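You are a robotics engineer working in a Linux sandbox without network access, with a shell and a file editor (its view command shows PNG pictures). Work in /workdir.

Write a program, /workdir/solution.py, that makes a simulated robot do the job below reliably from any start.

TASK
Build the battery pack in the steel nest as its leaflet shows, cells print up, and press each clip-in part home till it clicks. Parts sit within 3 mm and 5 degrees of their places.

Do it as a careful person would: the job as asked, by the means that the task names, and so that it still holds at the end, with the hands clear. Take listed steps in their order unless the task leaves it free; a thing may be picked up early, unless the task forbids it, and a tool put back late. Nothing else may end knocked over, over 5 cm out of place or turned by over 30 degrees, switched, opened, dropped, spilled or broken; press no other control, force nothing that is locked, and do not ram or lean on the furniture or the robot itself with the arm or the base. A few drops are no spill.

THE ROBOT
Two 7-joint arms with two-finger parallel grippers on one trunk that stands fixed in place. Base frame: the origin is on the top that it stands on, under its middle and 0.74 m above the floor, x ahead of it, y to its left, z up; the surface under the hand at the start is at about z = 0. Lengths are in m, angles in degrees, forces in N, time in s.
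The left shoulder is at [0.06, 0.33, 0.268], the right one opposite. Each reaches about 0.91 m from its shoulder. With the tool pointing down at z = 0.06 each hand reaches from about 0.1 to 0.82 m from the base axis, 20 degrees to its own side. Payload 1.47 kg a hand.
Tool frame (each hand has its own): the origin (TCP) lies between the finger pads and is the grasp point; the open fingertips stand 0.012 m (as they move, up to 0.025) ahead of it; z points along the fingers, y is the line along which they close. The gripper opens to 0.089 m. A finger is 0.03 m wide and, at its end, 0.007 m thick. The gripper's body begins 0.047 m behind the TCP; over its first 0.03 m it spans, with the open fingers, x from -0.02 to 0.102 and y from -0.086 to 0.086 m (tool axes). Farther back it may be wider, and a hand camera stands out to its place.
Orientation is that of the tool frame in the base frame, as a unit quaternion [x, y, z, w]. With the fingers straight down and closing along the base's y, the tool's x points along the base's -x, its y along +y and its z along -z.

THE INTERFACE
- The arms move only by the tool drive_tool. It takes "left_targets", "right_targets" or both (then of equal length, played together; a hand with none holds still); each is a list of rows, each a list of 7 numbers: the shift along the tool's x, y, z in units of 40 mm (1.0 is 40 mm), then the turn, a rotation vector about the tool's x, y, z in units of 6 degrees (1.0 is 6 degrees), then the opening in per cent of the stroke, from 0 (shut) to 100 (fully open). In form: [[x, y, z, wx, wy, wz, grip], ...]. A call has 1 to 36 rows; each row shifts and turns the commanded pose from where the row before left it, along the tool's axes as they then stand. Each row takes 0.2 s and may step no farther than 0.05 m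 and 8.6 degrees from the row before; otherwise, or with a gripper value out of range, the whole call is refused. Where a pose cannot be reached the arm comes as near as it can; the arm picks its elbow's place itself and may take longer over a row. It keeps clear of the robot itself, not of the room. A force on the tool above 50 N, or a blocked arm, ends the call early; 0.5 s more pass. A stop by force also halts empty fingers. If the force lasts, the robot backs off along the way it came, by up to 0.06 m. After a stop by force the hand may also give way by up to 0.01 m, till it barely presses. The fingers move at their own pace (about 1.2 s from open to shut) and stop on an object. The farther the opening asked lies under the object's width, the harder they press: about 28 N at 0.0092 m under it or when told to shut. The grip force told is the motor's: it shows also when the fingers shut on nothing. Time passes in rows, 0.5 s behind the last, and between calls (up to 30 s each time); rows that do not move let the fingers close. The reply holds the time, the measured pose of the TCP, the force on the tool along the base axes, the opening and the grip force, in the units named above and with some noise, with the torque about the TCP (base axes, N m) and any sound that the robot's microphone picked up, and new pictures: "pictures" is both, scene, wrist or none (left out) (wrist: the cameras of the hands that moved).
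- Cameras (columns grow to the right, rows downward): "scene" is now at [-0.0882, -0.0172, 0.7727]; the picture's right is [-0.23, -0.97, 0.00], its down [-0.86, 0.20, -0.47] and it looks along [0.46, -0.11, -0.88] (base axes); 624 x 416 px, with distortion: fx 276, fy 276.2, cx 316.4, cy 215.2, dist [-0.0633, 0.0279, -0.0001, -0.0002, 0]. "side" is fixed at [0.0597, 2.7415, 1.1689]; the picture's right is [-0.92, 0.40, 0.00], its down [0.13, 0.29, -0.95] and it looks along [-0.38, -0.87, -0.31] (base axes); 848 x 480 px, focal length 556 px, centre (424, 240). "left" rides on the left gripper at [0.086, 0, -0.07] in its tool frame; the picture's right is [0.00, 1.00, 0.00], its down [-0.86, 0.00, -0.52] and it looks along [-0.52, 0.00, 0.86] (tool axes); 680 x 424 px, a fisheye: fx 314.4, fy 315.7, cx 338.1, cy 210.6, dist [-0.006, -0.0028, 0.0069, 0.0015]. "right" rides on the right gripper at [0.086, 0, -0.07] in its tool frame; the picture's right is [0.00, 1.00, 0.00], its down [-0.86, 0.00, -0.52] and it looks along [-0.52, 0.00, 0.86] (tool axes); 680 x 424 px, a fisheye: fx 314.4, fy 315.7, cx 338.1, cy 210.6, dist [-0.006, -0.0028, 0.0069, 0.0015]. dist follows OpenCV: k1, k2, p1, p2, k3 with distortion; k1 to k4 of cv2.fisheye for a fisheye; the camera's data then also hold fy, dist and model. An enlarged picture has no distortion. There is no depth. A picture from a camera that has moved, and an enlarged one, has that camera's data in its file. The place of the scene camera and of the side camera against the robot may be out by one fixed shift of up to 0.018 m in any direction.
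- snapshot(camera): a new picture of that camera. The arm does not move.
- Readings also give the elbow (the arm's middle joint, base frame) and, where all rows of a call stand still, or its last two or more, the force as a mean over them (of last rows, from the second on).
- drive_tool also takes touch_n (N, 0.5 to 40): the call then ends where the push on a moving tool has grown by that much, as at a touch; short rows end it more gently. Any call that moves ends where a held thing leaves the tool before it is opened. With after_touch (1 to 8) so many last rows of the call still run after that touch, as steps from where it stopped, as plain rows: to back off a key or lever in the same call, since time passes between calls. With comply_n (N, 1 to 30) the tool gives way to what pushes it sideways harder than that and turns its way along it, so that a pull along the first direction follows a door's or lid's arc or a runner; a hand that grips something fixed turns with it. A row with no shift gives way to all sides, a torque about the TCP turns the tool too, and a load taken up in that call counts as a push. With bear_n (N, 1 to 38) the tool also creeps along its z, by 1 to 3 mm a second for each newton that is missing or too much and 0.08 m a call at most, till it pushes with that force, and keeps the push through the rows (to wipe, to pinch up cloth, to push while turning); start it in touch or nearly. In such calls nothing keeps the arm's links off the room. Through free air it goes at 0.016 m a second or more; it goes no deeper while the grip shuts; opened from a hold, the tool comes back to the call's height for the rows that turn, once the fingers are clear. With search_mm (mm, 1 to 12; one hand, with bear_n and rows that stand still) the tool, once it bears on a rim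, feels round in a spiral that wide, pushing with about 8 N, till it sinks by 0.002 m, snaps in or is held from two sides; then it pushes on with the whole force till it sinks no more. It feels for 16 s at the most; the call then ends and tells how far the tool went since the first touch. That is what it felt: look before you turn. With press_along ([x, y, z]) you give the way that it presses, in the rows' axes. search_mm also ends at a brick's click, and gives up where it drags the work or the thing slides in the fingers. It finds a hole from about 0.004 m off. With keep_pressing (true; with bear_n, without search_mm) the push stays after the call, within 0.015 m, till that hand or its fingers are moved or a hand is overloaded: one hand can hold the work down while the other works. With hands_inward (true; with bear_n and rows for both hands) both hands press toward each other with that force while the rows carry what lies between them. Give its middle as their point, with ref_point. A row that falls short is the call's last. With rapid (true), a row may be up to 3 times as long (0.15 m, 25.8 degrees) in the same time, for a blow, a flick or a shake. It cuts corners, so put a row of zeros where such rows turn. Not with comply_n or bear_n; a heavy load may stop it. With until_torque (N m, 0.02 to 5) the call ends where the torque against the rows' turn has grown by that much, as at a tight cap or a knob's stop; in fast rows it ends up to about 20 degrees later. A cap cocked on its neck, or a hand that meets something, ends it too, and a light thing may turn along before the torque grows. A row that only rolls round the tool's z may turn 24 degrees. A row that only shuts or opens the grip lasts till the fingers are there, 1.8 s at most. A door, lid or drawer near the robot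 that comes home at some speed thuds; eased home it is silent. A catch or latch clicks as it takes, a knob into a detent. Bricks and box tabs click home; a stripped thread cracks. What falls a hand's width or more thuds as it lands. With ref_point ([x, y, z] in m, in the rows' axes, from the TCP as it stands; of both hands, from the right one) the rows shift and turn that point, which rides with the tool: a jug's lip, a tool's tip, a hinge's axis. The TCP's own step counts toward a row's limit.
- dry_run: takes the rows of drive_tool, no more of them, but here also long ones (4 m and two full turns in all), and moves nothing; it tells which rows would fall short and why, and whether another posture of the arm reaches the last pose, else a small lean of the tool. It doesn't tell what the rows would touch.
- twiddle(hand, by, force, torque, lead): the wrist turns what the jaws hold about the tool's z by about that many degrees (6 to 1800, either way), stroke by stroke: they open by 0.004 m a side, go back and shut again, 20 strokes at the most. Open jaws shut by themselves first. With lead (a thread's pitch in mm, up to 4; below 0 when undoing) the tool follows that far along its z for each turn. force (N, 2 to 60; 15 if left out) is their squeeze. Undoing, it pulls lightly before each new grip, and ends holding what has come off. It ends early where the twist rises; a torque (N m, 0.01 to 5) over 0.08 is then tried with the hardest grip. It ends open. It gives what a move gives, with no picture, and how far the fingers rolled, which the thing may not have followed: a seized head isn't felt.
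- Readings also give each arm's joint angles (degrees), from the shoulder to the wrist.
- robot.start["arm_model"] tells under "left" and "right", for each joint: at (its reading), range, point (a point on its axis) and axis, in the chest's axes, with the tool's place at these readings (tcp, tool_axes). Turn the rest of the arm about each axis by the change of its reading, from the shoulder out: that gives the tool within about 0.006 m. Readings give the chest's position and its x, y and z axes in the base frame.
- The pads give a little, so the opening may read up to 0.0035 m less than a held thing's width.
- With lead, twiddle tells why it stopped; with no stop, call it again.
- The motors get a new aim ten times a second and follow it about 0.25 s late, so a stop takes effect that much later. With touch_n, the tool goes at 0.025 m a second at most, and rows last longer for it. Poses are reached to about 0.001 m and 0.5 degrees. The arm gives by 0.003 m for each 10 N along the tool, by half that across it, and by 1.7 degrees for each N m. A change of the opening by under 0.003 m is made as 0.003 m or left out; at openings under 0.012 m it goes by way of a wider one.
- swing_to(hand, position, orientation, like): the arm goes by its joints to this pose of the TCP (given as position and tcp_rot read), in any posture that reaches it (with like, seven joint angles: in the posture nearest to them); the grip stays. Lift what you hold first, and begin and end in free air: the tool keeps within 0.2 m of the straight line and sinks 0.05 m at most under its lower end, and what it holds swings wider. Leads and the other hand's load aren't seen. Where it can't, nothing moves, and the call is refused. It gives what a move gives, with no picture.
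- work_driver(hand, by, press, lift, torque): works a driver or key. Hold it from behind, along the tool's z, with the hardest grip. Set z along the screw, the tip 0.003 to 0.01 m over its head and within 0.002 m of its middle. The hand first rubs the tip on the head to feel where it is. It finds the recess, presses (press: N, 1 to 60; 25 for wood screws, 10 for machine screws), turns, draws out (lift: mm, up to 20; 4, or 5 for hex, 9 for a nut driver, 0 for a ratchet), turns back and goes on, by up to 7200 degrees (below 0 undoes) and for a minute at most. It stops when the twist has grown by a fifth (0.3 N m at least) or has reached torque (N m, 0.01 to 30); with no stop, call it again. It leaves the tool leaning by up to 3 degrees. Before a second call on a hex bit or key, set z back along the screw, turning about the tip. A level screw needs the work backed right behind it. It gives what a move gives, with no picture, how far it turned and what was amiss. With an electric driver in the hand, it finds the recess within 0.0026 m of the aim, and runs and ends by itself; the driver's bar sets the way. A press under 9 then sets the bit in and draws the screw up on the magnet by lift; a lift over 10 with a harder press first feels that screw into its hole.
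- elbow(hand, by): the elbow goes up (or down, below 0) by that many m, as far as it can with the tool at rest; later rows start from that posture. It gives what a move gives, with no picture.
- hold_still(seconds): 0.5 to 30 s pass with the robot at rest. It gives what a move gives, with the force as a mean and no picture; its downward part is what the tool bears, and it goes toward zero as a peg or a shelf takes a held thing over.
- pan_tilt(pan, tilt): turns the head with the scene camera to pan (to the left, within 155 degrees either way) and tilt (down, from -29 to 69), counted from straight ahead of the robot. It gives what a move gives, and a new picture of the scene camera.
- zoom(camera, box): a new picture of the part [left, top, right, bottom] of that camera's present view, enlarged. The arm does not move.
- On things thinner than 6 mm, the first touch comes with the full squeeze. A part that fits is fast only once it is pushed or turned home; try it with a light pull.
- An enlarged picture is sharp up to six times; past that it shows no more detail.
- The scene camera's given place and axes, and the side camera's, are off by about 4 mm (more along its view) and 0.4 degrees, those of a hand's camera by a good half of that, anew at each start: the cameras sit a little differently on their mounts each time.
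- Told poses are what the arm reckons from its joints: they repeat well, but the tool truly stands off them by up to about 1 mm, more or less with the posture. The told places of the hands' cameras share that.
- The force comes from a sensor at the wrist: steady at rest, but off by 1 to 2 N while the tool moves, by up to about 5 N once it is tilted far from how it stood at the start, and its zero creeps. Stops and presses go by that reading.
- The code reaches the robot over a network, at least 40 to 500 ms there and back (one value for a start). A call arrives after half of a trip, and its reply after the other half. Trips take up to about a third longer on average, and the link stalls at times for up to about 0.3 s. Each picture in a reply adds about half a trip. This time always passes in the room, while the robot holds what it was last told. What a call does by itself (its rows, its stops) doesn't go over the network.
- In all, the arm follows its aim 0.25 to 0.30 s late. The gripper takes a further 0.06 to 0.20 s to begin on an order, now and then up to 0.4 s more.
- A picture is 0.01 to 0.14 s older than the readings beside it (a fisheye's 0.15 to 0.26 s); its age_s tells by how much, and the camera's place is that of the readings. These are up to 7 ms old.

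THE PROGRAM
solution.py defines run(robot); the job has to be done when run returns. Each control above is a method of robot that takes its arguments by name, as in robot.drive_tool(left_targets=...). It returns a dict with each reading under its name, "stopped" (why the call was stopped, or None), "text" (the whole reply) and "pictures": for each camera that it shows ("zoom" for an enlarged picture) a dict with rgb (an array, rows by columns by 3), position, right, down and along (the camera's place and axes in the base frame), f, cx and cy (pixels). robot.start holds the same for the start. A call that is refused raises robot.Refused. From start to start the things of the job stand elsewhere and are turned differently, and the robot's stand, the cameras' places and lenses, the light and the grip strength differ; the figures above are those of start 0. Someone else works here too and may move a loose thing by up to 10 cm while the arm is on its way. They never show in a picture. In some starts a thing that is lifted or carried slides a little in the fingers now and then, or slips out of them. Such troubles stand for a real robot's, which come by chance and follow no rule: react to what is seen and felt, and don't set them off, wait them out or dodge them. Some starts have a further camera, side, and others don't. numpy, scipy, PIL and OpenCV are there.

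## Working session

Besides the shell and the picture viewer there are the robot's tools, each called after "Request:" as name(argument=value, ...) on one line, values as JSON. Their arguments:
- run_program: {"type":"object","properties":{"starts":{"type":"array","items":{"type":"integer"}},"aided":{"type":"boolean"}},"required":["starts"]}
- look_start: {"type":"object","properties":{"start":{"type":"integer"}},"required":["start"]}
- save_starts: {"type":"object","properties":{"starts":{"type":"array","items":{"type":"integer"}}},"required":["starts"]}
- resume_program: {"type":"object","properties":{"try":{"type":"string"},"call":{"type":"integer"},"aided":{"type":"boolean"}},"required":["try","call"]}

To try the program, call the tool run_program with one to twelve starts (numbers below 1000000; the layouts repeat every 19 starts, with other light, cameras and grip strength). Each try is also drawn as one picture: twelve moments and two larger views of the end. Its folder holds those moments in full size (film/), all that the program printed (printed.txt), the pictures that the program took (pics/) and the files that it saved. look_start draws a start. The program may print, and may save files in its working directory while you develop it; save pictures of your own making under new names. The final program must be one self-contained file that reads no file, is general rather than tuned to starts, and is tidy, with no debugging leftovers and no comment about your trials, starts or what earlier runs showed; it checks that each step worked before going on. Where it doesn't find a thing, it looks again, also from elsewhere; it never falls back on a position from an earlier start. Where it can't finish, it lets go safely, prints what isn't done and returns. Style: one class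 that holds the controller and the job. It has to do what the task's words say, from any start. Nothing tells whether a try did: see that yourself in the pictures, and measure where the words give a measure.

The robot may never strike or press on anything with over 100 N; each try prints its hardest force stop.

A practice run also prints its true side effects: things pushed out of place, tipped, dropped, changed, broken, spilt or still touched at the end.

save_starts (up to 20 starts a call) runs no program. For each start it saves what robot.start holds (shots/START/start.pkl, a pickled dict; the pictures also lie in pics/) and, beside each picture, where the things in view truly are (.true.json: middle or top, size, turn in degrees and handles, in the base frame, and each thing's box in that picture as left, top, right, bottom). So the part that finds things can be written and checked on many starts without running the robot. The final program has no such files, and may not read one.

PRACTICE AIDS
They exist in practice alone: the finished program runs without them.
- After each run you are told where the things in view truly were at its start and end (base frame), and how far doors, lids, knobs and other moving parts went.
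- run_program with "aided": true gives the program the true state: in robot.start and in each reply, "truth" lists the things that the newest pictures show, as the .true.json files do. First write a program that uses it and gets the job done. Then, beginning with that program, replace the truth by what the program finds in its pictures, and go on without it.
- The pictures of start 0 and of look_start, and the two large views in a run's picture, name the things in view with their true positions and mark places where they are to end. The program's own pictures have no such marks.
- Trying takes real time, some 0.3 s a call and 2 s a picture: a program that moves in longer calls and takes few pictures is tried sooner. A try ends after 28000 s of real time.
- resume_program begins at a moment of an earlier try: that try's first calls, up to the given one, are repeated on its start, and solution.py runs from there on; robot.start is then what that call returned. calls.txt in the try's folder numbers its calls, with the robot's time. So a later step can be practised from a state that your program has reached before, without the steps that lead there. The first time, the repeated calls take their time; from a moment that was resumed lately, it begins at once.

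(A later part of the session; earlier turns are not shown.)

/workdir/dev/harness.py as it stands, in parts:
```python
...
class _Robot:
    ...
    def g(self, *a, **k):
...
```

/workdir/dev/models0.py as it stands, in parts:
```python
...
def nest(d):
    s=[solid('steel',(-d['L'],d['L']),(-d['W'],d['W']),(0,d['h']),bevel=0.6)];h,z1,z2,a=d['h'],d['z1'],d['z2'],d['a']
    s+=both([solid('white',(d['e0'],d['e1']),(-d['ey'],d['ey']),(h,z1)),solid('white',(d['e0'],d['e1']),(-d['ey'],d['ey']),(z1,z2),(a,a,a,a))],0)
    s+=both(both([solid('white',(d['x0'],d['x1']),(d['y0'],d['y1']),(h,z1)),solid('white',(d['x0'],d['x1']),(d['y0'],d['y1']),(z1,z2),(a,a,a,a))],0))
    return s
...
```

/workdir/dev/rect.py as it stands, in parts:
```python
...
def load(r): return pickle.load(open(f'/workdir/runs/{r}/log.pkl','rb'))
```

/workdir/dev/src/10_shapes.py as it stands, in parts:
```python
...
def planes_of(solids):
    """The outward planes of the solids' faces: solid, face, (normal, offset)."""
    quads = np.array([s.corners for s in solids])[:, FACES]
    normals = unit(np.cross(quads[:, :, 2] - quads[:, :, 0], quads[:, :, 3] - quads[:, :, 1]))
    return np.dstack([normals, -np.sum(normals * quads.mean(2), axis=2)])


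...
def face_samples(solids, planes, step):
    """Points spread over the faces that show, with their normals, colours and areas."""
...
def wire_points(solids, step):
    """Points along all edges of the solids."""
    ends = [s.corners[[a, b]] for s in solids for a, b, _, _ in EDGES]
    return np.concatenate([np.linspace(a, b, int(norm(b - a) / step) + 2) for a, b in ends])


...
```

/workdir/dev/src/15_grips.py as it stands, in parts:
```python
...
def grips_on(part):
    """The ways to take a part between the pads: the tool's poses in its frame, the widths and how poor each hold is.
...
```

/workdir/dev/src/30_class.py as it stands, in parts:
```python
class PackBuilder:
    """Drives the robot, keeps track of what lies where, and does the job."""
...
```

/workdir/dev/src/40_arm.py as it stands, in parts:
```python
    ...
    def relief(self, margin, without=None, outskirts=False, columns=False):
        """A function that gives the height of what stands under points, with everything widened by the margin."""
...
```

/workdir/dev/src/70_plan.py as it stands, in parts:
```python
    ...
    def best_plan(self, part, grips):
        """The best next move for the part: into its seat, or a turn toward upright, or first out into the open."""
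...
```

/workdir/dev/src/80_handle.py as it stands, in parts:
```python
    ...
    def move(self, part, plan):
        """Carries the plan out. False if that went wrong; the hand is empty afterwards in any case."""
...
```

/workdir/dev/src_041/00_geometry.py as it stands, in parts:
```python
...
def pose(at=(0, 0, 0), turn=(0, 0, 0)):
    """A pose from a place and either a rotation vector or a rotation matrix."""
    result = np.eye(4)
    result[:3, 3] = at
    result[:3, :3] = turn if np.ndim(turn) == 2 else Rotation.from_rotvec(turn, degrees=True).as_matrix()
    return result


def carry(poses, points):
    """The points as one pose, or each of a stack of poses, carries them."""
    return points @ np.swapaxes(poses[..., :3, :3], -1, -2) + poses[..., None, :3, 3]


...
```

```bash
cd /workdir/dev; sed -n 45,125p src/10_shapes.py | cut -c1-150; sed -n 168,232p src/10_shapes.py; sed -n 279,296p src/10_shapes.py
```

```text
KIT_BOARD_THICKNESS = 8
DRAWINGS = {
    "nest": solid("steel", 88, 41.8, (3, 15), bevel=0.6)
    + paired(post("white", (73.7, 81.2), 18, (15, 17.5, 20.3), 1.45), 0)
    + paired(paired(post("white", (48.2, 68.2), (27.55, 35.1), (15, 17.5, 20.3), 1.45), 0)),
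    "kit board": solid("beige", 280, (-85, 215), (-KIT_BOARD_THICKNESS, 0)),
    "fuse holder": socket("grey", (250, 25), (6, 12.7), (0.9, 7.6), (0, 5.5, 6.1), 0.35),
    "other holders": socket("grey", (250, 96.5), (10, 15), (7, 12), (0, 3.5, 5), 1)
    + solid("grey", (130, 135), (87, 112), (0, 8)) + solid("grey", (185, 190), (87, 112), (0, 8))
    + solid("grey", (145, 175), (163, 191), (0, 8)),
    "chassis": solid("black", 73, 26.95, (0, 7.75), bevel=0.6)
    + paired(post("black", (-66.9, -54.1), (18.64, 24.06), (7.75, 27.9, 29.9), 1.17)
             + post("black", (-1.95, 10.7), (18.64, 24.06), (7.75, 27.9, 29.9), 1.17)
             + post("black", (10.65, 14.1), (12.05, 24.06), (7.75, 27.9, 29.9), 1.0)
             + post("black", (66.8, 70.5), (21, 24.06), (7.75, 13.9, 15.8), 1.0))
    + post("black", (-69.1, -66.7), 24.06, (7.75, 27.9, 29.9), 1.0)
    + socket("black", (22.35, 0), (7.8, 16.8), (5.3, 14.35), (7.75, 9.8, 11.3), 0.94),
    "protection board": solid("green", 16.95, 20.4, (0, 1.35))
    + socket("white", (8, 0), (8.8, 13.8), (6.23, 11.24), (1.35, 4.5, 6), 1.03)
    + socket("black", (-9, 0), (4.44, 10.85), (1.08, 7.47), (1.35, 8, 10), 1.25),
    "cell": solid("blue", 38, 17.95, (0, 10), bevel=1.2) + solid("amber", (31.2, 37.2), 17, (10, 10.1))
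    + paired(solid("steel", (38, 44.3), (3.9, 9.1), (4.9, 5.2))),
    "spacer pad": solid("pink", 37.95, 18, (0, 4), bevel=0.3),
    "tab bridge": solid("white", 4, 12.9, (0, 1.2), -1.1) + solid("white", 5.1, 14, (1.2, 23.1))
    + paired(solid("copper", (-5.2, -0.5), (3.5, 9.5), (23.1, 23.2))
             + solid("copper", (-5.2, -5.1), (3.5, 9.5), (4, 23.1))),
    "terminal block": solid("black", 5.1, 10.1, (0, 1.3), -0.9) + post("black", 6, 11, (1.3, 31.6, 33.5), 1.26)
    + paired(solid("gold", 3.6, (0.5, 3.9), (33.5, 33.6)) + solid("gold", 3.6, (4.9, 8.3), (33.5, 33.6))),
    "fuse": solid("red", 2.45, 9.5, (6.6, 18.45), bevel=0.5) + paired(solid("steel", 0.3, (2, 7.2), (0, 6.6))),
    "cover": paired(solid("yellow", 73.1, (24.5, 26.95), (0, 27.3))
                    + solid("yellow", 73.1, (11.6, 26.95), (27.3, 29.8)))
    + paired(solid("yellow", (70.7, 73.1), 26.95, (0, 27.3)), 0)
    + solid("yellow", (-73.1, 49.5), 26.95, (27.3, 29.8)) + solid("yellow", (62.8, 73.1), 26.95, (27.3, 29.8))
    + solid("black", (-61, 28.8), 19.75, (29.8, 29.95)),
    "terminal cap": solid("orange", 9.05, 14.05, (7.2, 10.75))
    + placed(socket("orange", (0, 0), (9, 14), (6.23, 11.23), (0, 5.7, 7.2), 0.96), pose((0, 0, 7.2), 180 * Y)),
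}


def planes_of(solids):
    """The outward planes of the solids' faces: solid, face, (normal, offset)."""
    quads = np.array([s.corners for s in solids])[:, FACES]
    normals = unit(np.cross(quads[:, :, 2] - quads[:, :, 0], quads[:, :, 3] - quads[:, :, 1]))
    return np.dstack([normals, -np.sum(normals * quads.mean(2), axis=2)])


def heights_over(planes, points):
    """How far the points are outside the planes: face, solid, point."""
    return np.swapaxes(planes, 0, 1).astype(np.float32) @ np.c_[points, np.ones(len(points))].T.astype(np.float32)


def inside(planes, points):
    return (heights_over(planes, points).max(0) < 0).any(0)


def hidden(planes, points, eye):
    """Which of the points one of the solids hides from the eye."""
    start, end = heights_over(planes, points) + 0.02, heights_over(planes, eye[None]) + 0.02
    near = ~((start > 0) & (end > 0)).any(0).all(1)
    start, slope = start[:, near], end[:, near] - start[:, near]
    crossing = -start / np.where(np.abs(slope) < 1e-6, 1e-6, slope)
    enter = np.where(slope < 0, crossing, 0).max(0, initial=0)
    leave = np.where(slope >= 0, crossing, 1).min(0, initial=1)
    return (enter < leave - 1e-4).any(0)


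def edge_samples(solids, planes, step):
    """Points along the edges that show, with the edge's direction and its two faces' normals."""
    rows = []
    for body, faces in zip(solids, planes):
        for a, b, i, j in EDGES:
            along = body.corners[b] - body.corners[a]
            count = max(1, round(norm(along) / step)) if norm(along) > 1.4 else 0
            traits = [*unit(along), *faces[i, :3], *faces[j, :3], body.bevel]
            rows += [[*(body.corners[a] + along * (k + 0.5) / count), *traits] for k in range(count)]
    rows = np.array(rows)
    points, along, first, second = (rows[:, k:k + 3] for k in (0, 3, 6, 9))
    buried, seam = True, False
    for own, other in ((first, second), (second, first)):
        inward = np.cross(along, own)
        inward *= -np.sign(np.sum(inward * other, axis=1))[:, None]
    return [where] + [where @ pose(shape.middle) @ pose(turn=180 * axis) @ pose(-shape.middle) for axis in axes]


def levelled(shape, where):
    """The pose turned about the shape's middle till it lies flat, with its lowest point as high as before."""
    up = np.argmax(np.abs(where[2, :3]))
    middle = pose(carry(where, shape.middle[None])[0])
    flat = middle @ pose(turn=turn_onto(Z, where[:3, up] * np.sign(where[2, up]))) @ inv(middle) @ where
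    return shifted(flat, (carry(where, shape.corners)[:, 2].min() - carry(flat, shape.corners)[:, 2].min()) * Z)


def resting_turns(shape, tilts):
    """The ways in which a shape can lie: on any face that it can stand on, the broad ones also tilted."""
    turns, extent = [], shape.high - shape.low
    for up in np.vstack([np.eye(3), -np.eye(3)]):
        footing = extent[up == 0].min() / (extent @ np.abs(up))
        if footing > 0.1:
            flat = pose(turn=turn_onto(Z, up))
            leans = [pose(turn=tilt * np.array([np.cos(a), np.sin(a), 0])) for tilt in tilts if footing > 0.9
                     for a in np.linspace(0, 2 * np.pi, tilt // 2, endpoint=False)]
            turns += [pose(turn=yaw * Z) @ lean @ flat for lean in [np.eye(4)] + leans for yaw in range(0, 360, 9)]
    return np.array(turns) @ pose(-shape.middle)


SHAPES = {kind: shape_of(solids) for kind, solids in DRAWINGS.items()}
SHAPES["kit"] = shape_of(DRAWINGS["kit board"] + DRAWINGS["nest"])
RESTING = {kind: resting_turns(shape, (12, 24)) for kind, shape in SHAPES.items()}
RESTING["kit"] = np.array([pose(turn=yaw * Z) for yaw in range(0, 360, 2)]) @ pose(-SHAPES["kit"].middle)

# What is fixed to the kit board. Its frame has its origin under the nest's usual place.
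BOARD_SOLIDS = DRAWINGS["kit board"] + DRAWINGS["fuse holder"] + DRAWINGS["other holders"]

# The colour that tells which way round a part lies, where its outline hardly does.
MARKS = {"tab bridge": "copper", "terminal block": "gold", "cell": "amber"}

# Where on the kit board something looks much like a part: the terminal block's holder.
LOOKALIKES = {"tab bridge": [(250, 96.5, 0)]}

# The parts that squash in a grip.
SOFT = {"spacer pad"}

# The axes about which a half turn leaves a part as it was.
SYMMETRIES = {"spacer pad": (X, Y, Z), "terminal block": (Z,), "fuse": (Z,), "terminal cap": (Z,)}

# The leaflet's steps: the part, its place on the chassis, and whether it clips in.
STEPS = [("chassis", (0, 0, 0), False), ("protection board", (48, 0, 11.2), True), ("cell", (-28, 0, 7.8), False),
         ("spacer pad", (-28, 0, 17.8), False), ("cell", (-28, 0, 21.8), False), ("tab bridge", (22.35, 0, 7.8), True),
         ("terminal block", (56, 0, 12.6), True), ("fuse", (39, 0, 14.6), True), ("cover", (0, 0, 7.8), True),
         ("terminal cap", (56, 0, 39), True)]
CHASSIS_IN_NEST = pose((0, 0, 15))
FUSE_IN_HOLDER = pose((250, 25, 0))
FUSE_HOLDER = shape_of(placed(DRAWINGS["fuse holder"], inv(FUSE_IN_HOLDER)))


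def alike(kind, where):
    """The poses in which a part of this kind lies as it does in the given one."""
    return twins(SHAPES[kind], where, SYMMETRIES.get(kind, ()))


def new_part(kind, place, clips):
    """The record of a part that is still to be found and installed. Its bearing is how it must roughly be turned."""
    return Record(kind=kind, shape=SHAPES[kind], seat=pose(place), clips=clips, home=False, pose=None, bearing=None,
                  last_seen=None, rivals=[], missed_at=[], failed=[])


OPEN_FINGERS = shape_of(fingertips(FULL_OPENING))
ARM_COLUMN = solid("white", 55, 55, (0, 14)) + solid("white", 42, 42, (0, 340))
HEAD_POLE = solid("black", (-110, 35), 40, (0, 800))

# The room that a hand leaves to the robot itself, as upright posts: x, y, radius and height.
HEAD_POSTS = [(-50, 0, 50, 800)]
OWN_POSTS = [(0, 0, 69, 140), (0, 0, 55, 280), (20, 0, 60, 60)]
OTHER_ARM_POSTS = [(0, 0, 115, 650)]
POSTURE_SEEDS = np.array([[0, 0, 0, 120, 0, 60, 0], [-60, 0, 60, 140, 60, 60, 0], [60, 0, -60, 140, -60, 60, 0],
                          [0, 10, 30, 150, 140, 0, 0], [0, 10, -30, 150, -140, 0, 0]], float)

# Room that is left for whatever else stands on the table: round the kit board (in its frame),
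# and everywhere as long as the kit board has not been found.
OUTSKIRTS = (solid("", (370, 900), 700, (0, 140)) + solid("", (-900, -400), 700, (0, 140))
             + solid("", (-400, -305), 700, (0, 30))
             + [s for k in range(8) for s in solid("", 900, (250 + 20 * k, 700), (0, 35 * (k + 1)))])
UNEXPLORED = solid("", 1200, 1200, (0, 250))
```

```bash
cd /workdir/dev; cp -r src src_043; cat > mc.py <<'EOF'
"""Offline: drop parts at random by a crude settling and see whether the planner has a move."""
import sys,time,glob,pickle,numpy as np
exec(''.join(open(f).read() for f in sorted(glob.glob(sys.argv[1]+'/*.py'))))
np.set_printoptions(precision=1,suppress=True,linewidth=200)
def rv(T): return f"{T[:3,3]}r{Rotation.from_matrix(T[:3,:3]).as_rotvec(degrees=True)}"
class R:
    Refused=Exception
    def dry_run(self,**k): return {'text':''}
    def drive_tool(self,**k): return self.b.reading
def resumed(run,k):
    d=glob.glob(f'/workdir/runs/{run}*')[0]
    r=R(); r.start=pickle.load(open(d+'/start.pkl','rb'))
    b=PackBuilder(r); r.b=b; fresh=b.parts
    vars(b).update(pickle.load(open(f'{d}/state{k}.pkl','rb'))[0]); b.dir=d
    for p,q in zip(b.parts,fresh): vars(p).update({k: v for k, v in vars(q).items() if k not in vars(p) or k in ("seat","shape")})
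    b.reading={**b.reading,'text':''}
    return b
def drop(b,part,rng,near):
    shape=part.shape; g=b.relief(0,without=part)
    pts=np.vstack([shape.corners,wire_points(shape.solids,1.5),face_samples(shape.solids,planes_of(shape.solids),2).points])-shape.middle
    at=carry(b.nest,np.array([[rng.uniform(-95,95),rng.uniform(-45,65),0] if near else [rng.uniform(-120,280),rng.uniform(-60,200),0]]))[0]
    Rm=Rotation.random(random_state=rng) if rng.random()<.5 else Rotation.from_rotvec(rng.normal(0,.3,3))*Rotation.from_matrix(b.nest[:3,:3])
    def height(at,Rm):
        p=Rm.apply(pts)+at*[1,1,0]; d=g(p)-p[:,2]; k=np.argmax(d); return d[k],p[k]+[0,0,d[k]]
    h,c=height(at,Rm); mu=rng.uniform(.15,.6)
    for it in range(2500):
        s=rng.choice([.3,1,3]); dR=Rotation.from_rotvec(np.radians(rng.normal(0,s,3)))
        com=at*[1,1,0]+[0,0,h]; slide=rng.normal(0,s*.4,3)*[1,1,0]*(rng.random()<.5)
        p=Rm.apply(pts)+com; low=np.flatnonzero(p[:,2]-g(p)<.4); c=p[rng.choice(low)]
        at2=c+dR.apply(com-c)+slide; R2=dR*Rm; h2,_=height(at2,R2)
        if h2+mu*norm(slide)<h-1e-3: at,Rm,h=at2,R2,h2
    return pose(at*[1,1,0]+[0,0,h],Rm.as_matrix())@pose(-shape.middle)
if __name__=='__main__':
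    runs=['043_start109','043_start111','043_start112','043_start114','043_start107','043_start108']
    for seed in eval(sys.argv[2]):
        rng=np.random.default_rng(seed); k=1+seed%9; run=runs[seed//9%len(runs)]
        b=resumed(run,k); part=b.parts[k]
        try: part.pose=pickle.load(open(f'mc/{seed}.pkl','rb'))
        except FileNotFoundError:
            part.pose=drop(b,part,rng,True); pickle.dump(part.pose,open(f'mc/{seed}.pkl','wb'))
        t=time.time(); plan=b.best_plan(part,grips_on(part))
        loc=inv(b.nest)@part.pose; mid=carry(loc,part.shape.middle[None])[0]
        print(seed,part.kind,mid,'up',loc[2,:3].round(2).tolist(),'NONE' if plan is None else f"{'rough' if plan.rough else 'fine'} c{plan.costs[0]:.0f} w{plan.width:.0f}",'%.0fs'%(time.time()-t),flush=True)
EOF
mkdir -p mc; export OMP_NUM_THREADS=1 OPENBLAS_NUM_THREADS=1
(timeout 560 python mc.py src "range(0,200,2)" > mc_a0.txt 2>&1 &) ; timeout 560 python mc.py src "range(1,200,2)" > mc_a1.txt 2>&1; cat mc_a0.txt mc_a1.txt | sort -n | head -70; cat mc_a?.txt | wc -l
```

```text
0 protection board [ 13.  -46.6  17. ] up [0.0, -0.64, 0.77] fine c8 w28 3s
1 cell [-1.  63.4 12.3] up [-0.0, 0.43, -0.9] fine c13 w36 8s
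2 spacer pad [-31.4 -12.   42.1] up [-0.19, -0.0, 0.98] fine c1 w36 2s
3 cell [-85.7 -15.4  33.7] up [0.74, 0.0, 0.68] fine c1 w36 2s
4 tab bridge [106.1   7.2   5.2] up [-1.0, 0.0, -0.0] fine c8 w28 3s
5 terminal block [55.2 65.  11. ] up [0.0, -1.0, -0.0] fine c3 w12 3s
6 fuse [  2.5 -13.7  49.3] up [-1.0, -0.0, -0.01] fine c9 w19 3s
7 cover [59.1 77.7 19.1] up [0.06, 0.0, 1.0] fine c0 w54 2s
8 terminal cap [-29.2  66.5   5.4] up [0.0, -0.0, -1.0] fine c8 w18 3s
9 protection board [ 67.  -13.4  33.5] up [-0.0, -0.29, 0.96] fine c3 w28 3s
10 cell [ 86.9 -17.3  24.4] up [-0.58, -0.0, 0.81] fine c1 w36 2s
11 spacer pad [-87.5  17.9  28.5] up [0.71, 0.0, 0.7] fine c2 w36 3s
12 cell [-56.8  72.6  18. ] up [-0.0, -1.0, 0.0] rough c29 w11 5s
13 tab bridge [66.5 64.1 14. ] up [0.0, -1.0, -0.0] fine c6 w10 3s
14 terminal block [96.9  0.1 15. ] up [0.75, 0.0, 0.66] fine c2 w22 4s
15 fuse [34.4 56.8  9.2] up [-0.0, 0.0, -1.0] fine c10 w5 4s
16 cover [24.  37.1 52.4] up [0.5, -0.12, -0.86] fine c10 w54 6s
17 terminal cap [ 76.6 -32.6  31.5] up [-0.42, 0.91, 0.01] rough c9 w12 13s
18 protection board [-22.1  59.6   4.3] up [-0.15, -0.0, -0.99] fine c8 w41 5s
19 cell [ 1.4 63.   5.1] up [-0.0, -0.0, 1.0] NONE 7s
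20 spacer pad [-40.2   8.6  42.8] up [0.21, -0.0, 0.98] fine c5 w36 2s
21 cell [60.2 54.6 13.2] up [-0.0, -0.49, 0.87] fine c2 w36 2s
22 tab bridge [-27.1 -55.3  13.3] up [-0.87, 0.38, -0.31] rough c12 w28 8s
23 terminal block [32.6 52.4 13.9] up [0.8, 0.0, -0.61] rough c7 w23 11s
24 fuse [-40.    5.1  49.3] up [1.0, -0.0, 0.0] fine c10 w19 3s
25 cover [ -68.  -101.6   13.2] up [0.04, 0.12, -0.99] fine c11 w54 3s
26 terminal cap [ -0.9 -19.7  58.1] up [-0.0, 0.0, -1.0] fine c7 w18 6s
27 protection board [45.6 -4.5 26.8] up [-0.18, 0.0, -0.98] fine c9 w41 6s
28 cell [52.4 71.9 12.2] up [0.17, -0.0, 0.98] fine c3 w36 2s
29 spacer pad [-86.9  23.1  28.5] up [0.71, -0.0, 0.7] fine c2 w36 3s
30 cell [-47.4   2.8  47.7] up [-0.16, -0.02, 0.99] fine c0 w36 2s
31 tab bridge [ 81.9 -37.1  26.6] up [-0.0, -0.0, 1.0] fine c2 w28 4s
32 terminal block [-100.2   24.3    6. ] up [1.0, 0.0, -0.0] rough c7 w34 11s
33 fuse [-0.7 39.4 17.5] up [-1.0, 0.0, -0.0] fine c6 w19 3s
34 cover [-90.8  75.   15. ] up [-0.0, 0.0, -1.0] fine c11 w54 4s
35 terminal cap [-32.1   0.5  58.1] up [-0.0, -0.0, 1.0] fine c1 w18 4s
36 protection board [-59.8  -1.7  49.9] up [0.0, 0.0, 1.0] fine c2 w28 4s
37 cell [51.9 47.  21.3] up [-0.48, -0.01, 0.88] fine c1 w36 2s
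38 spacer pad [ -3.2 -13.   44. ] up [0.05, -0.41, 0.91] rough c5 w35 6s
39 cell [-11.6  15.8  48. ] up [-0.17, 0.02, -0.98] fine c8 w36 4s
40 tab bridge [52. 62. 14.] up [-0.0, -1.0, 0.0] fine c6 w10 4s
41 terminal block [109.6  15.4   6. ] up [-1.0, 0.0, -0.0] rough c6 w34 11s
42 fuse [45.6  9.5 38.4] up [-0.17, -0.0, 0.99] rough c9 w7 8s
43 cover [ 62.1 -79.   15. ] up [-0.0, 0.0, -1.0] fine c10 w54 4s
44 terminal cap [-98.7 -16.3   9.9] up [-0.63, -0.0, -0.78] fine c8 w28 5s
45 protection board [20.8 13.3 42.9] up [-0.82, 0.17, 0.55] fine c5 w28 4s
46 cell [ 47.3 -50.3  27.2] up [-0.15, 0.1, -0.98] fine c10 w36 4s
47 spacer pad [51.7 63.   2. ] up [-0.0, 0.0, -1.0] NONE 4s
48 cell [-26.3  43.6  28.7] up [0.6, 0.01, 0.8] fine c1 w36 2s
49 tab bridge [-12.7  52.5  11.2] up [-0.69, 0.0, 0.73] rough c5 w29 10s
50 terminal block [63.  69.8 11. ] up [0.0, -1.0, 0.0] fine c3 w12 5s
51 fuse [ 97.7 -15.    8.4] up [-0.69, -0.59, 0.43] rough c15 w25 6s
52 cover [10.3 85.  27. ] up [-0.0, -1.0, 0.0] rough c29 w30 4s
53 terminal cap [-104.9   36.5   14. ] up [-0.0, -1.0, 0.01] fine c7 w18 4s
54 protection board [-36.4  17.8  26.8] up [-0.18, -0.0, -0.98] fine c8 w41 6s
55 cell [73.9 67.8 18. ] up [0.0, 1.0, 0.0] rough c29 w11 5s
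56 spacer pad [ 56.  -57.9   9.5] up [0.0, 0.43, 0.9] NONE 8s
57 cell [39.7  6.5 43.7] up [-0.24, 0.03, 0.97] fine c0 w36 2s
58 tab bridge [-31.3  55.3  12.4] up [0.8, -0.6, 0.0] rough c10 w24 9s
59 terminal block [22.9 50.4 11. ] up [0.0, 1.0, -0.0] fine c7 w12 4s
60 fuse [-30.8 -61.8   9.2] up [0.0, -0.0, -1.0] fine c10 w5 4s
61 cover [-13.   60.   24.5] up [-0.0, -0.4, 0.92] fine c1 w54 2s
62 terminal cap [16.2 55.1 12.7] up [0.0, -0.6, 0.8] fine c1 w18 4s
63 protection board [27.4 55.5 13.6] up [0.0, 0.45, 0.89] fine c4 w28 4s
64 cell [122.1  46.2  12.3] up [-0.21, -0.0, 0.98] fine c1 w36 2s
65 spacer pad [-110.7   -4.     2. ] up [-0.0, 0.0, -1.0] NONE 3s
66 cell [117.6  -2.9   5.1] up [0.0, 0.0, 1.0] fine c5 w36 2s
67 tab bridge [-16.9 -63.3  14. ] up [0.0, 1.0, -0.0] fine c8 w10 3s
68 terminal block [-13.5  68.7  11. ] up [-0.0, -1.0, 0.0] fine c3 w12 4s
69 fuse [13.6 12.5 48.3] up [0.97, -0.01, 0.23] fine c8 w19 3s
200
```

```bash
cd /workdir/dev; cat mc_a?.txt | sort -n | grep NONE; echo; cat mc_a?.txt | sort -n | grep -E " c(2[2-9]|[3-9][0-9])"
```

```text
19 cell [ 1.4 63.   5.1] up [-0.0, -0.0, 1.0] NONE 7s
47 spacer pad [51.7 63.   2. ] up [-0.0, 0.0, -1.0] NONE 4s
56 spacer pad [ 56.  -57.9   9.5] up [0.0, 0.43, 0.9] NONE 8s
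65 spacer pad [-110.7   -4.     2. ] up [-0.0, 0.0, -1.0] NONE 3s
83 spacer pad [-20.7 -61.5   2. ] up [0.0, -0.0, 1.0] NONE 8s
84 cell [49.5 61.6  5.1] up [0.0, -0.0, 1.0] NONE 7s
91 cell [-50.4  67.5   5.1] up [0.0, 0.0, 1.0] NONE 7s
111 cell [-42.9 -46.1  18.2] up [-0.0, 0.88, 0.48] NONE 4s
138 cell [19.5 63.2  5.1] up [0.0, 0.0, 1.0] NONE 8s
172 cell [-49.1  63.1   5.1] up [-0.0, 0.0, 1.0] NONE 8s
190 cell [ -9.1 -47.8  15.8] up [-0.0, 0.67, 0.74] NONE 7s
192 cell [34.1 61.3  5. ] up [0.0, -0.0, -1.0] NONE 9s

12 cell [-56.8  72.6  18. ] up [-0.0, -1.0, 0.0] rough c29 w11 5s
52 cover [10.3 85.  27. ] up [-0.0, -1.0, 0.0] rough c29 w30 4s
55 cell [73.9 67.8 18. ] up [0.0, 1.0, 0.0] rough c29 w11 5s
92 spacer pad [  6.3 -95.1   0.4] up [0.12, -0.11, -0.99] rough c28 w38 3s
128 spacer pad [28.1 41.5 27. ] up [0.67, -0.0, -0.74] fine c25 w4 6s
142 cover [-97.6 -59.3  27. ] up [0.0, 1.0, -0.0] rough c29 w30 4s
191 spacer pad [90.5 40.2 14.3] up [0.0, -0.71, 0.7] rough c36 w29 5s
```

```bash
cd /workdir/runs; grep -h "^best_plan" 03[5-9]*/log.txt 04*/log.txt | sed -E 's/cost.*//' | sort | uniq -c | sort -rn; grep -l "best_plan(cell) -> [a-z]* stand" 03[1-9]*/log.txt 04*/log.txt | head -20; grep -n "def plan_note\|SEAT" -B3 -A6 ../dev/harness.py | head -50
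```

```text
40-    if isinstance(x, Record):
41-        if hasattr(x, "kind"): return x.kind
42-        if hasattr(x, "edges") and hasattr(x, "pose"): return f"e{x.edges:.2f} c{x.colour:.2f} ev{x.evidence:.2f} st{x.strain:.0f} {_pose(x.pose)}" + (f" mk{x.marked:.1f}" if hasattr(x, "marked") else "")
43:        if hasattr(x, "grasp"): return f"{x.hand} {'rough' if x.rough else 'stand' if not x.goal.landmark else 'holder' if x.goal.landmark is FUSE_HOLDER else 'SEAT'} cost{x.costs[0]:.1f} w{x.width:.1f} lean{angle_between(x.grasp[:3,2],-Z):.0f}/{angle_between((x.goal.poses[0]@x.grip)[:3,2],-Z):.0f} tip{carry(x.grip,np.array([[0,0,finger_reach(x.width)]]))[0]}"
44-        return "."
45-    if isinstance(x, np.ndarray) and x.shape == (4, 4): return f"{x[:3,3]}r{Rotation.from_matrix(x[:3,:3]).as_rotvec(degrees=True)}"
46-    if isinstance(x, (float, np.floating)): return f"{x:.2f}"
47-    if isinstance(x, (list, tuple)): return "[" + ",".join(_short(y) for y in x[:10]) + "]"
48-    if isinstance(x, np.ndarray): return "."
49-    return str(x)
```

```bash
cd /workdir/runs; grep -ah "best_plan" 03[1-9]*/log.txt 04*/log.txt | sed -E 's/^ *//; s/cost.*//' | sort | uniq -c | sort -rn; grep -al "best_plan(cell) -> [a-z]* stand" 03[1-9]*/log.txt 04*/log.txt | head -20
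```

```text
    144 best_plan(chassis) -> right SEAT 
    144 best_plan(cell) -> right SEAT 
    102 best_plan(tab bridge) -> right SEAT 
     90 best_plan(spacer pad) -> right SEAT 
     80 best_plan(cover) -> right SEAT 
     79 best_plan(terminal block) -> right SEAT 
     74 best_plan(fuse) -> right holder 
     73 best_plan(fuse) -> right SEAT 
     72 best_plan(fuse) -> right rough 
     70 best_plan(terminal cap) -> right SEAT 
     66 best_plan(protection board) -> right SEAT 
     43 best_plan(tab bridge) -> right rough 
     15 best_plan(terminal block) -> right rough 
     11 best_plan(spacer pad) -> right rough 
      7 best_plan(cell) -> right rough 
      5 best_plan(tab bridge) -> right stand 
      4 best_plan(terminal cap) -> right stand 
      3 best_plan(spacer pad) -> None
      2 best_plan(fuse) -> right stand 
      2 best_plan(fuse) -> left SEAT 
      1 best_plan(terminal cap) -> left SEAT 
      1 best_plan(terminal block) -> right stand 
      1 best_plan(terminal block) -> left SEAT 
      1 best_plan(tab bridge) -> left stand 
      1 best_plan(tab bridge) -> left SEAT 
      1 best_plan(spacer pad) -> left SEAT 
      1 best_plan(fuse) -> left holder 
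```

```bash
cd /workdir/dev; cat mk.py; sed -n 50,200p harness.py; grep -ah "left the tool" ../runs/03[1-9]*/log.txt ../runs/04*/log.txt | wc -l;  grep -ah "left the tool" ../runs/03[1-9]*/log.txt ../runs/04*/log.txt | sed -E 's/.*#[0-9]+ (.*) p\[(.*)\] F.*stopped in (row [0-9]+).*/\1 | \2 | \3/' | awk -F'|' '{split($2,a," "); printf "%s z%d %s; ", $1, a[3], $3}' | cut -c1-2500
```

```text
"""mk.py [plain] [state.pkl] : builds solution.py"""
import sys,glob
src=''.join(open(f).read() for f in sorted(glob.glob('/workdir/dev/src/*.py')))
if 'plain' not in sys.argv:
    st=[a for a in sys.argv[1:] if a.endswith('.pkl')]
    src+=f"\n_VERBOSE={'v' in sys.argv}\n_SHOVE={'shove' in sys.argv}\n_KEEP={'keep' in sys.argv}\n_ONE={'one' in sys.argv}\n_RESUME={__import__('os').path.abspath(st[0]) if st else ''!r}\n"+open('/workdir/dev/harness.py').read()
    if st:
        import pickle;print('resume at call',pickle.load(open(st[0],'rb'))[1])
compile(src,'solution.py','exec');open('/workdir/solution.py','w').write(src)
def _wrap(name, enter=True, args=1):
    f = getattr(PackBuilder, name)
    def g(self, *a, **k):
        head = f"{name}({','.join(_short(x) for x in a[:args])})"
        if enter and name not in ("sight", "measure_load", "insert"): _log(f"{head} @{_S.calls} t{_time.time()-_S.t0:.0f}")
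        _S.depth += enter
        try: r = f(self, *a, **k)
        finally: _S.depth -= enter
        if name in ("locate", "examine", "spot"): tail = " " + _pose(a[0].pose)
        elif name == "follow_nest": tail = " " + _short(inv(self.board) @ self.nest)
        elif name == "measure_load": tail = " " + _short(self.load.pose)
        elif name == "inspect": tail = " " + (_short(inv(self.pack() @ a[0].seat) @ a[0].pose) + " off" + f"{norm(self.off_seat(a[0])[:, :2], axis=1).max():.1f},{self.off_seat(a[0])[:, 2].max():.1f}" if a[0].pose is not None else "LOST")
        else: tail = ""
        if name in ("sight", "measure_load", "pick", "bring", "insert") and r is not None and r is not False and name != "measure_load": return r
        if (name != "travel" or not r) and not (name == "feel" and not r) and name not in ("press", "put_away"): _log(f"{'<' + name if enter else head} -> {_short(r)}{tail}")
        return r
    setattr(PackBuilder, name, g)
for _n in ("find_kit", "survey", "locate", "pick", "bring", "insert", "press", "inspect", "install", "sight", "measure_load", "put_away", "follow_nest", "reseat_pack", "leaves_pack_in_view"): _wrap(_n)
for _n in ("spot", "best_plan", "feel", "travel", "park"): _wrap(_n, False)
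_fit, _identify, _install = PackBuilder.fit, PackBuilder.identify, PackBuilder.install
def _overlay(b, shape, match, others, tag):
    ims = []
    for v in match.views[:3]:
        tr = b.trace(shape, match.pose, v, b.screens(v, others), shape.size / 300)
        im = np.ascontiguousarray((255 * (v.rgb / 255.) ** 0.8).astype(np.uint8))
        sc = 400 / im.shape[0]; im = cv2.resize(im, None, fx=sc, fy=sc, interpolation=cv2.INTER_AREA)
        if tr:
            for q, s in zip((tr.at + .5) * sc - .5, np.max(tr.strengths * np.exp(-0.5 * (tr.offsets / 1.3) ** 2), 1)):
                cv2.circle(im, (int(q[0] * 16), int(q[1] * 16)), 12, (0, 255, 255) if s > 0.25 else (255, 0, 255), -1, cv2.LINE_AA, 4)
        ims.append(im[:400])
    _S.n += 1
    if ims: cv2.imwrite(f"o{_S.n:03d}_{tag}.jpg", np.hstack(ims)[..., ::-1])
    return f"o{_S.n:03d}"
def _fit2(self, shape, start, views, others, *a, **k):
    m = _fit(self, shape, start, views, others, *a, **k)
    caller = _sys._getframe(1).f_code.co_name
    if caller == "<listcomp>": caller = _sys._getframe(2).f_code.co_name
    up = _sys._getframe(2).f_code.co_name
    if caller == "<genexpr>" and self.load is None:
        _S.fits.append(m)
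        if len(_S.fits) == 4:
            best = max(_S.fits, key=lambda m: m.evidence); _S.fits = []
            _log(f"fit inspect {_overlay(self, shape, best, others, 'inspect')} {_short(best)}")
    elif caller == "inspect":
        if m.edges < 0.7: _log(f"fit nest {_overlay(self, shape, m, others, 'nest')} {_short(m)}")
    elif caller not in ("tried", "<genexpr>") or caller == "<genexpr>" and np.allclose(start, views[0].tool @ self.load.pose) and a[1].max() < 5:
        _log(f"fit {caller} {_overlay(self, shape, m, others, caller.strip('<>'))} {_short(m)} d{(m.pose-start)[:3,3]}")
    return m
def _identify2(self, part, views, *a):
    m = _identify(self, part, views, *a)
    if len(views) > 1: _log(f"identify {_overlay(self, part.shape, m, self.scenery(without=part), 'id')} {_short(m)}")
    return m
def _install2(self, part):
    state = {k: v for k, v in vars(self).items() if k not in ("robot", "reading")}
    if len(self.parts) == 10 and part.shape is SHAPES[part.kind]:
        _pickle.dump((state, _S.calls), open(f"state{[p is part for p in self.parts].index(True)}.pkl", "wb"))
    return _install(self, part)
_drive = PackBuilder.drive
def _drive2(self, hand, ways, *a, **k):
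    before = self.aim[hand]
    r = _drive(self, hand, ways, *a, **k)
    if _VERBOSE and self.load:
        _log(f"DRV#{_S.calls} from{before[:3,3]} to{ways[-1][:3,3]} err{(self.tool(hand)-ways[-1])[:3,3]} rot{turn_between(ways[-1],self.tool(hand))} n{self.agreed[hand]} F{self.force(hand)}")
    return r
PackBuilder.drive = _drive2
_photo = PackBuilder.photo
def _photo2(self, *a):
    v = _photo(self, *a)
    if _KEEP: _pickle.dump((_S.calls, v), open(f"v{_S.calls:04d}.pkl", "wb"))
    return v
_measure = PackBuilder.measure_load
def _measure2(self):
    before, n = self.load.pose, _S.calls
    r = _measure(self)
    if _KEEP and _S.calls > n:
        l = self.load
        _pickle.dump(Record(c=_S.calls, kind=l.part.kind, prior=before, P=l.pose, width=l.width, gap=self.gap(l.hand), hand=l.hand, ok=r), open(f"m{_S.calls:04d}.pkl", "wb"))
    return r
PackBuilder.measure_load = _measure2
PackBuilder.fit, PackBuilder.identify, PackBuilder.install, PackBuilder.photo = _fit2, _identify2, _install2, _photo2
_move = PackBuilder.move
def _displace(b, part, how):
    _log(f"=== DISPLACE {how} with {part.kind if part else None}")
    parts, pack = b.parts, new_part(*STEPS[0])
    pack.shape = shape_of(b.built() + (placed(part.shape.solids, inv(b.pack()) @ part.pose) if part else []))
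    b.parts = [pack] + [p for p in parts if not p.home and p is not part]
    pack.pose = b.pack()
    plan = b.best_plan(pack, grips_on(pack))
    if plan is not None and b.pick(pack, plan):
        if not b.measure_load():
            b.put_away()
        elif how == "far":
            b.bring([b.stands(pack, plan.hand, pack.pose)])
        else:
            target = b.pack() @ pose((how[0], how[1], 0), how[2] * Z) @ inv(b.load.pose)
            b.drive(plan.hand, [b.over(plan.hand, target)], 10); b.feel(plan.hand, target); b.let_go()
    b.parts = parts
    _log("=== DISPLACED")
def _move2(self, part, plan):
    r = _move(self, part, plan)
    k = [p is part for p in self.parts].index(True)
    if r and plan.goal.final and len(self.parts) == 10 and k in _S.shoves:
        _displace(self, part, _S.shoves.pop(k))
    return r
PackBuilder.move = _move2
def run(robot):
    _S.shoves = {}
    if _SHOVE:
        rng = np.random.default_rng(int(robot.start["pictures"]["scene"]["rgb"].sum()))
        hows = [(4, 0, 0), (-4.5, 0, 0), (0, 4, 0), (1, -5, 0), (0, 0, 5), (12, 6, -8), "far"]
        _S.shoves = {int(k): hows[rng.integers(len(hows))] for k in (rng.integers(1, 7), rng.integers(7, 10))}
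        print(_S.shoves)
    wrapped = _Robot(robot)
    if _RESUME: wrapped.start = _pickle.load(open(_RESUME.rsplit("/", 1)[0] + "/start.pkl", "rb"))
    _pickle.dump(dict(wrapped.start), open("start.pkl", "wb"))
    b = _S.b = PackBuilder(wrapped)
    try:
        if _RESUME:
            state, _S.calls = _pickle.load(open(_RESUME, "rb"))
            vars(b).update(state); b.reading = robot.start
            if b.board is None: b.board = b.nest
            for p, q in zip(b.parts, PackBuilder(wrapped).parts): vars(p).update({k: v for k, v in vars(q).items() if k not in vars(p) or k in ("seat", "shape")})
            for p in b.parts:
                if p.home: p.pose = b.pack() @ p.seat
            first = _S.calls
            for part in b.parts:
                if not part.home and not b.install(part): print("Not done", part.kind); break
                if _S.calls > first: b.refasten()
                if _ONE and part.home and _S.calls > first: break
            b.park(b.working)
        else:
            b.build(); b.stand_clear()
            left = [p.kind for p in b.parts if not p.home]
            if left: print("Not done", left)
    except Exception:
        _log(_tb.format_exc()); print(_tb.format_exc()[-700:])
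    _pickle.dump(_S.truth, open("truth.pkl", "wb"))
    print(f"calls {_S.calls} real {_time.time()-_S.t0:.0f}s home {sum(p.home for p in b.parts)} clicks {b.clicks}")
85
drive {}  z165  row 5; drive {}  z80  row 15; drive {}  z83  row 29; drive {}  z85  row 36; drive {}  z78  row 10; drive {}  z120  row 10; drive {}  z64  row 4; drive {}  z100  row 12; drive {}  z83  row 5; drive {}  z66  row 1; drive {}  z105  row 7; drive {}  z143  row 13; drive {}  z86  row 4; drive {}  z86  row 9; drive {}  z62  row 4; drive {}  z179  row 16; drive {}  z93  row 7; drive {}  z112  row 6; drive {}  z88  row 30; drive {}  z87  row 19; drive {}  z71  row 1; drive {'touch_n': 4}  z76  row 10; drive {}  z85  row 18; drive {}  z222  row 10; drive {}  z58  row 4; drive {}  z136  row 8; drive {}  z127  row 4; drive {}  z86  row 13; drive {}  z94  row 21; drive {}  z96  row 10; drive {}  z176  row 13; drive {}  z64  row 4; drive {}  z92  row 19; drive {}  z79  row 6; drive {}  z90  row 20; drive {}  z93  row 26; drive {}  z51  row 3; drive {}  z35  row 1; drive {}  z61  row 17; drive {}  z92  row 16; drive {}  z48  row 3; drive {}  z146  row 20; drive {}  z100  row 14; drive {}  z98  row 6; drive {}  z94  row 6; drive {}  z87  row 16; drive {}  z108  row 11; drive {}  z125  row 26; drive {}  z86  row 16; drive {}  z80  row 4; drive {}  z91  row 34; drive {}  z88  row 4; drive {}  z84  row 8; drive {}  z87  row 14; drive {}  z85  row 6; drive {}  z90  row 27; drive {}  z74  row 6; drive {}  z80  row 8; drive {}  z36  row 1; drive {}  z54  row 3; drive {}  z109  row 25; drive {}  z120  row 24; drive {}  z87  row 14; drive {}  z120  row 13; drive {}  z97  row 8; drive {}  z78  row 10; drive {}  z59  row 27; drive {}  z96  row 11; drive {}  z65  row 4; drive {}  z66  row 4; drive {}  z51  row 3;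 drive {}  z83  row 16; drive {}  z34  row 1; drive {}  z52  row 1; drive {}  z34  row 1; drive {}  z79  row 7; drive {}  z93  row 18; drive {}  z93  row 12; drive {}  z57  row 3; drive {}  z71  row 5; drive {}  z109  row 26; drive {}  z113  row 6; drive {}  z58  row 22; drive {}  z84  row 29; drive {}  z226  row 4; 
```

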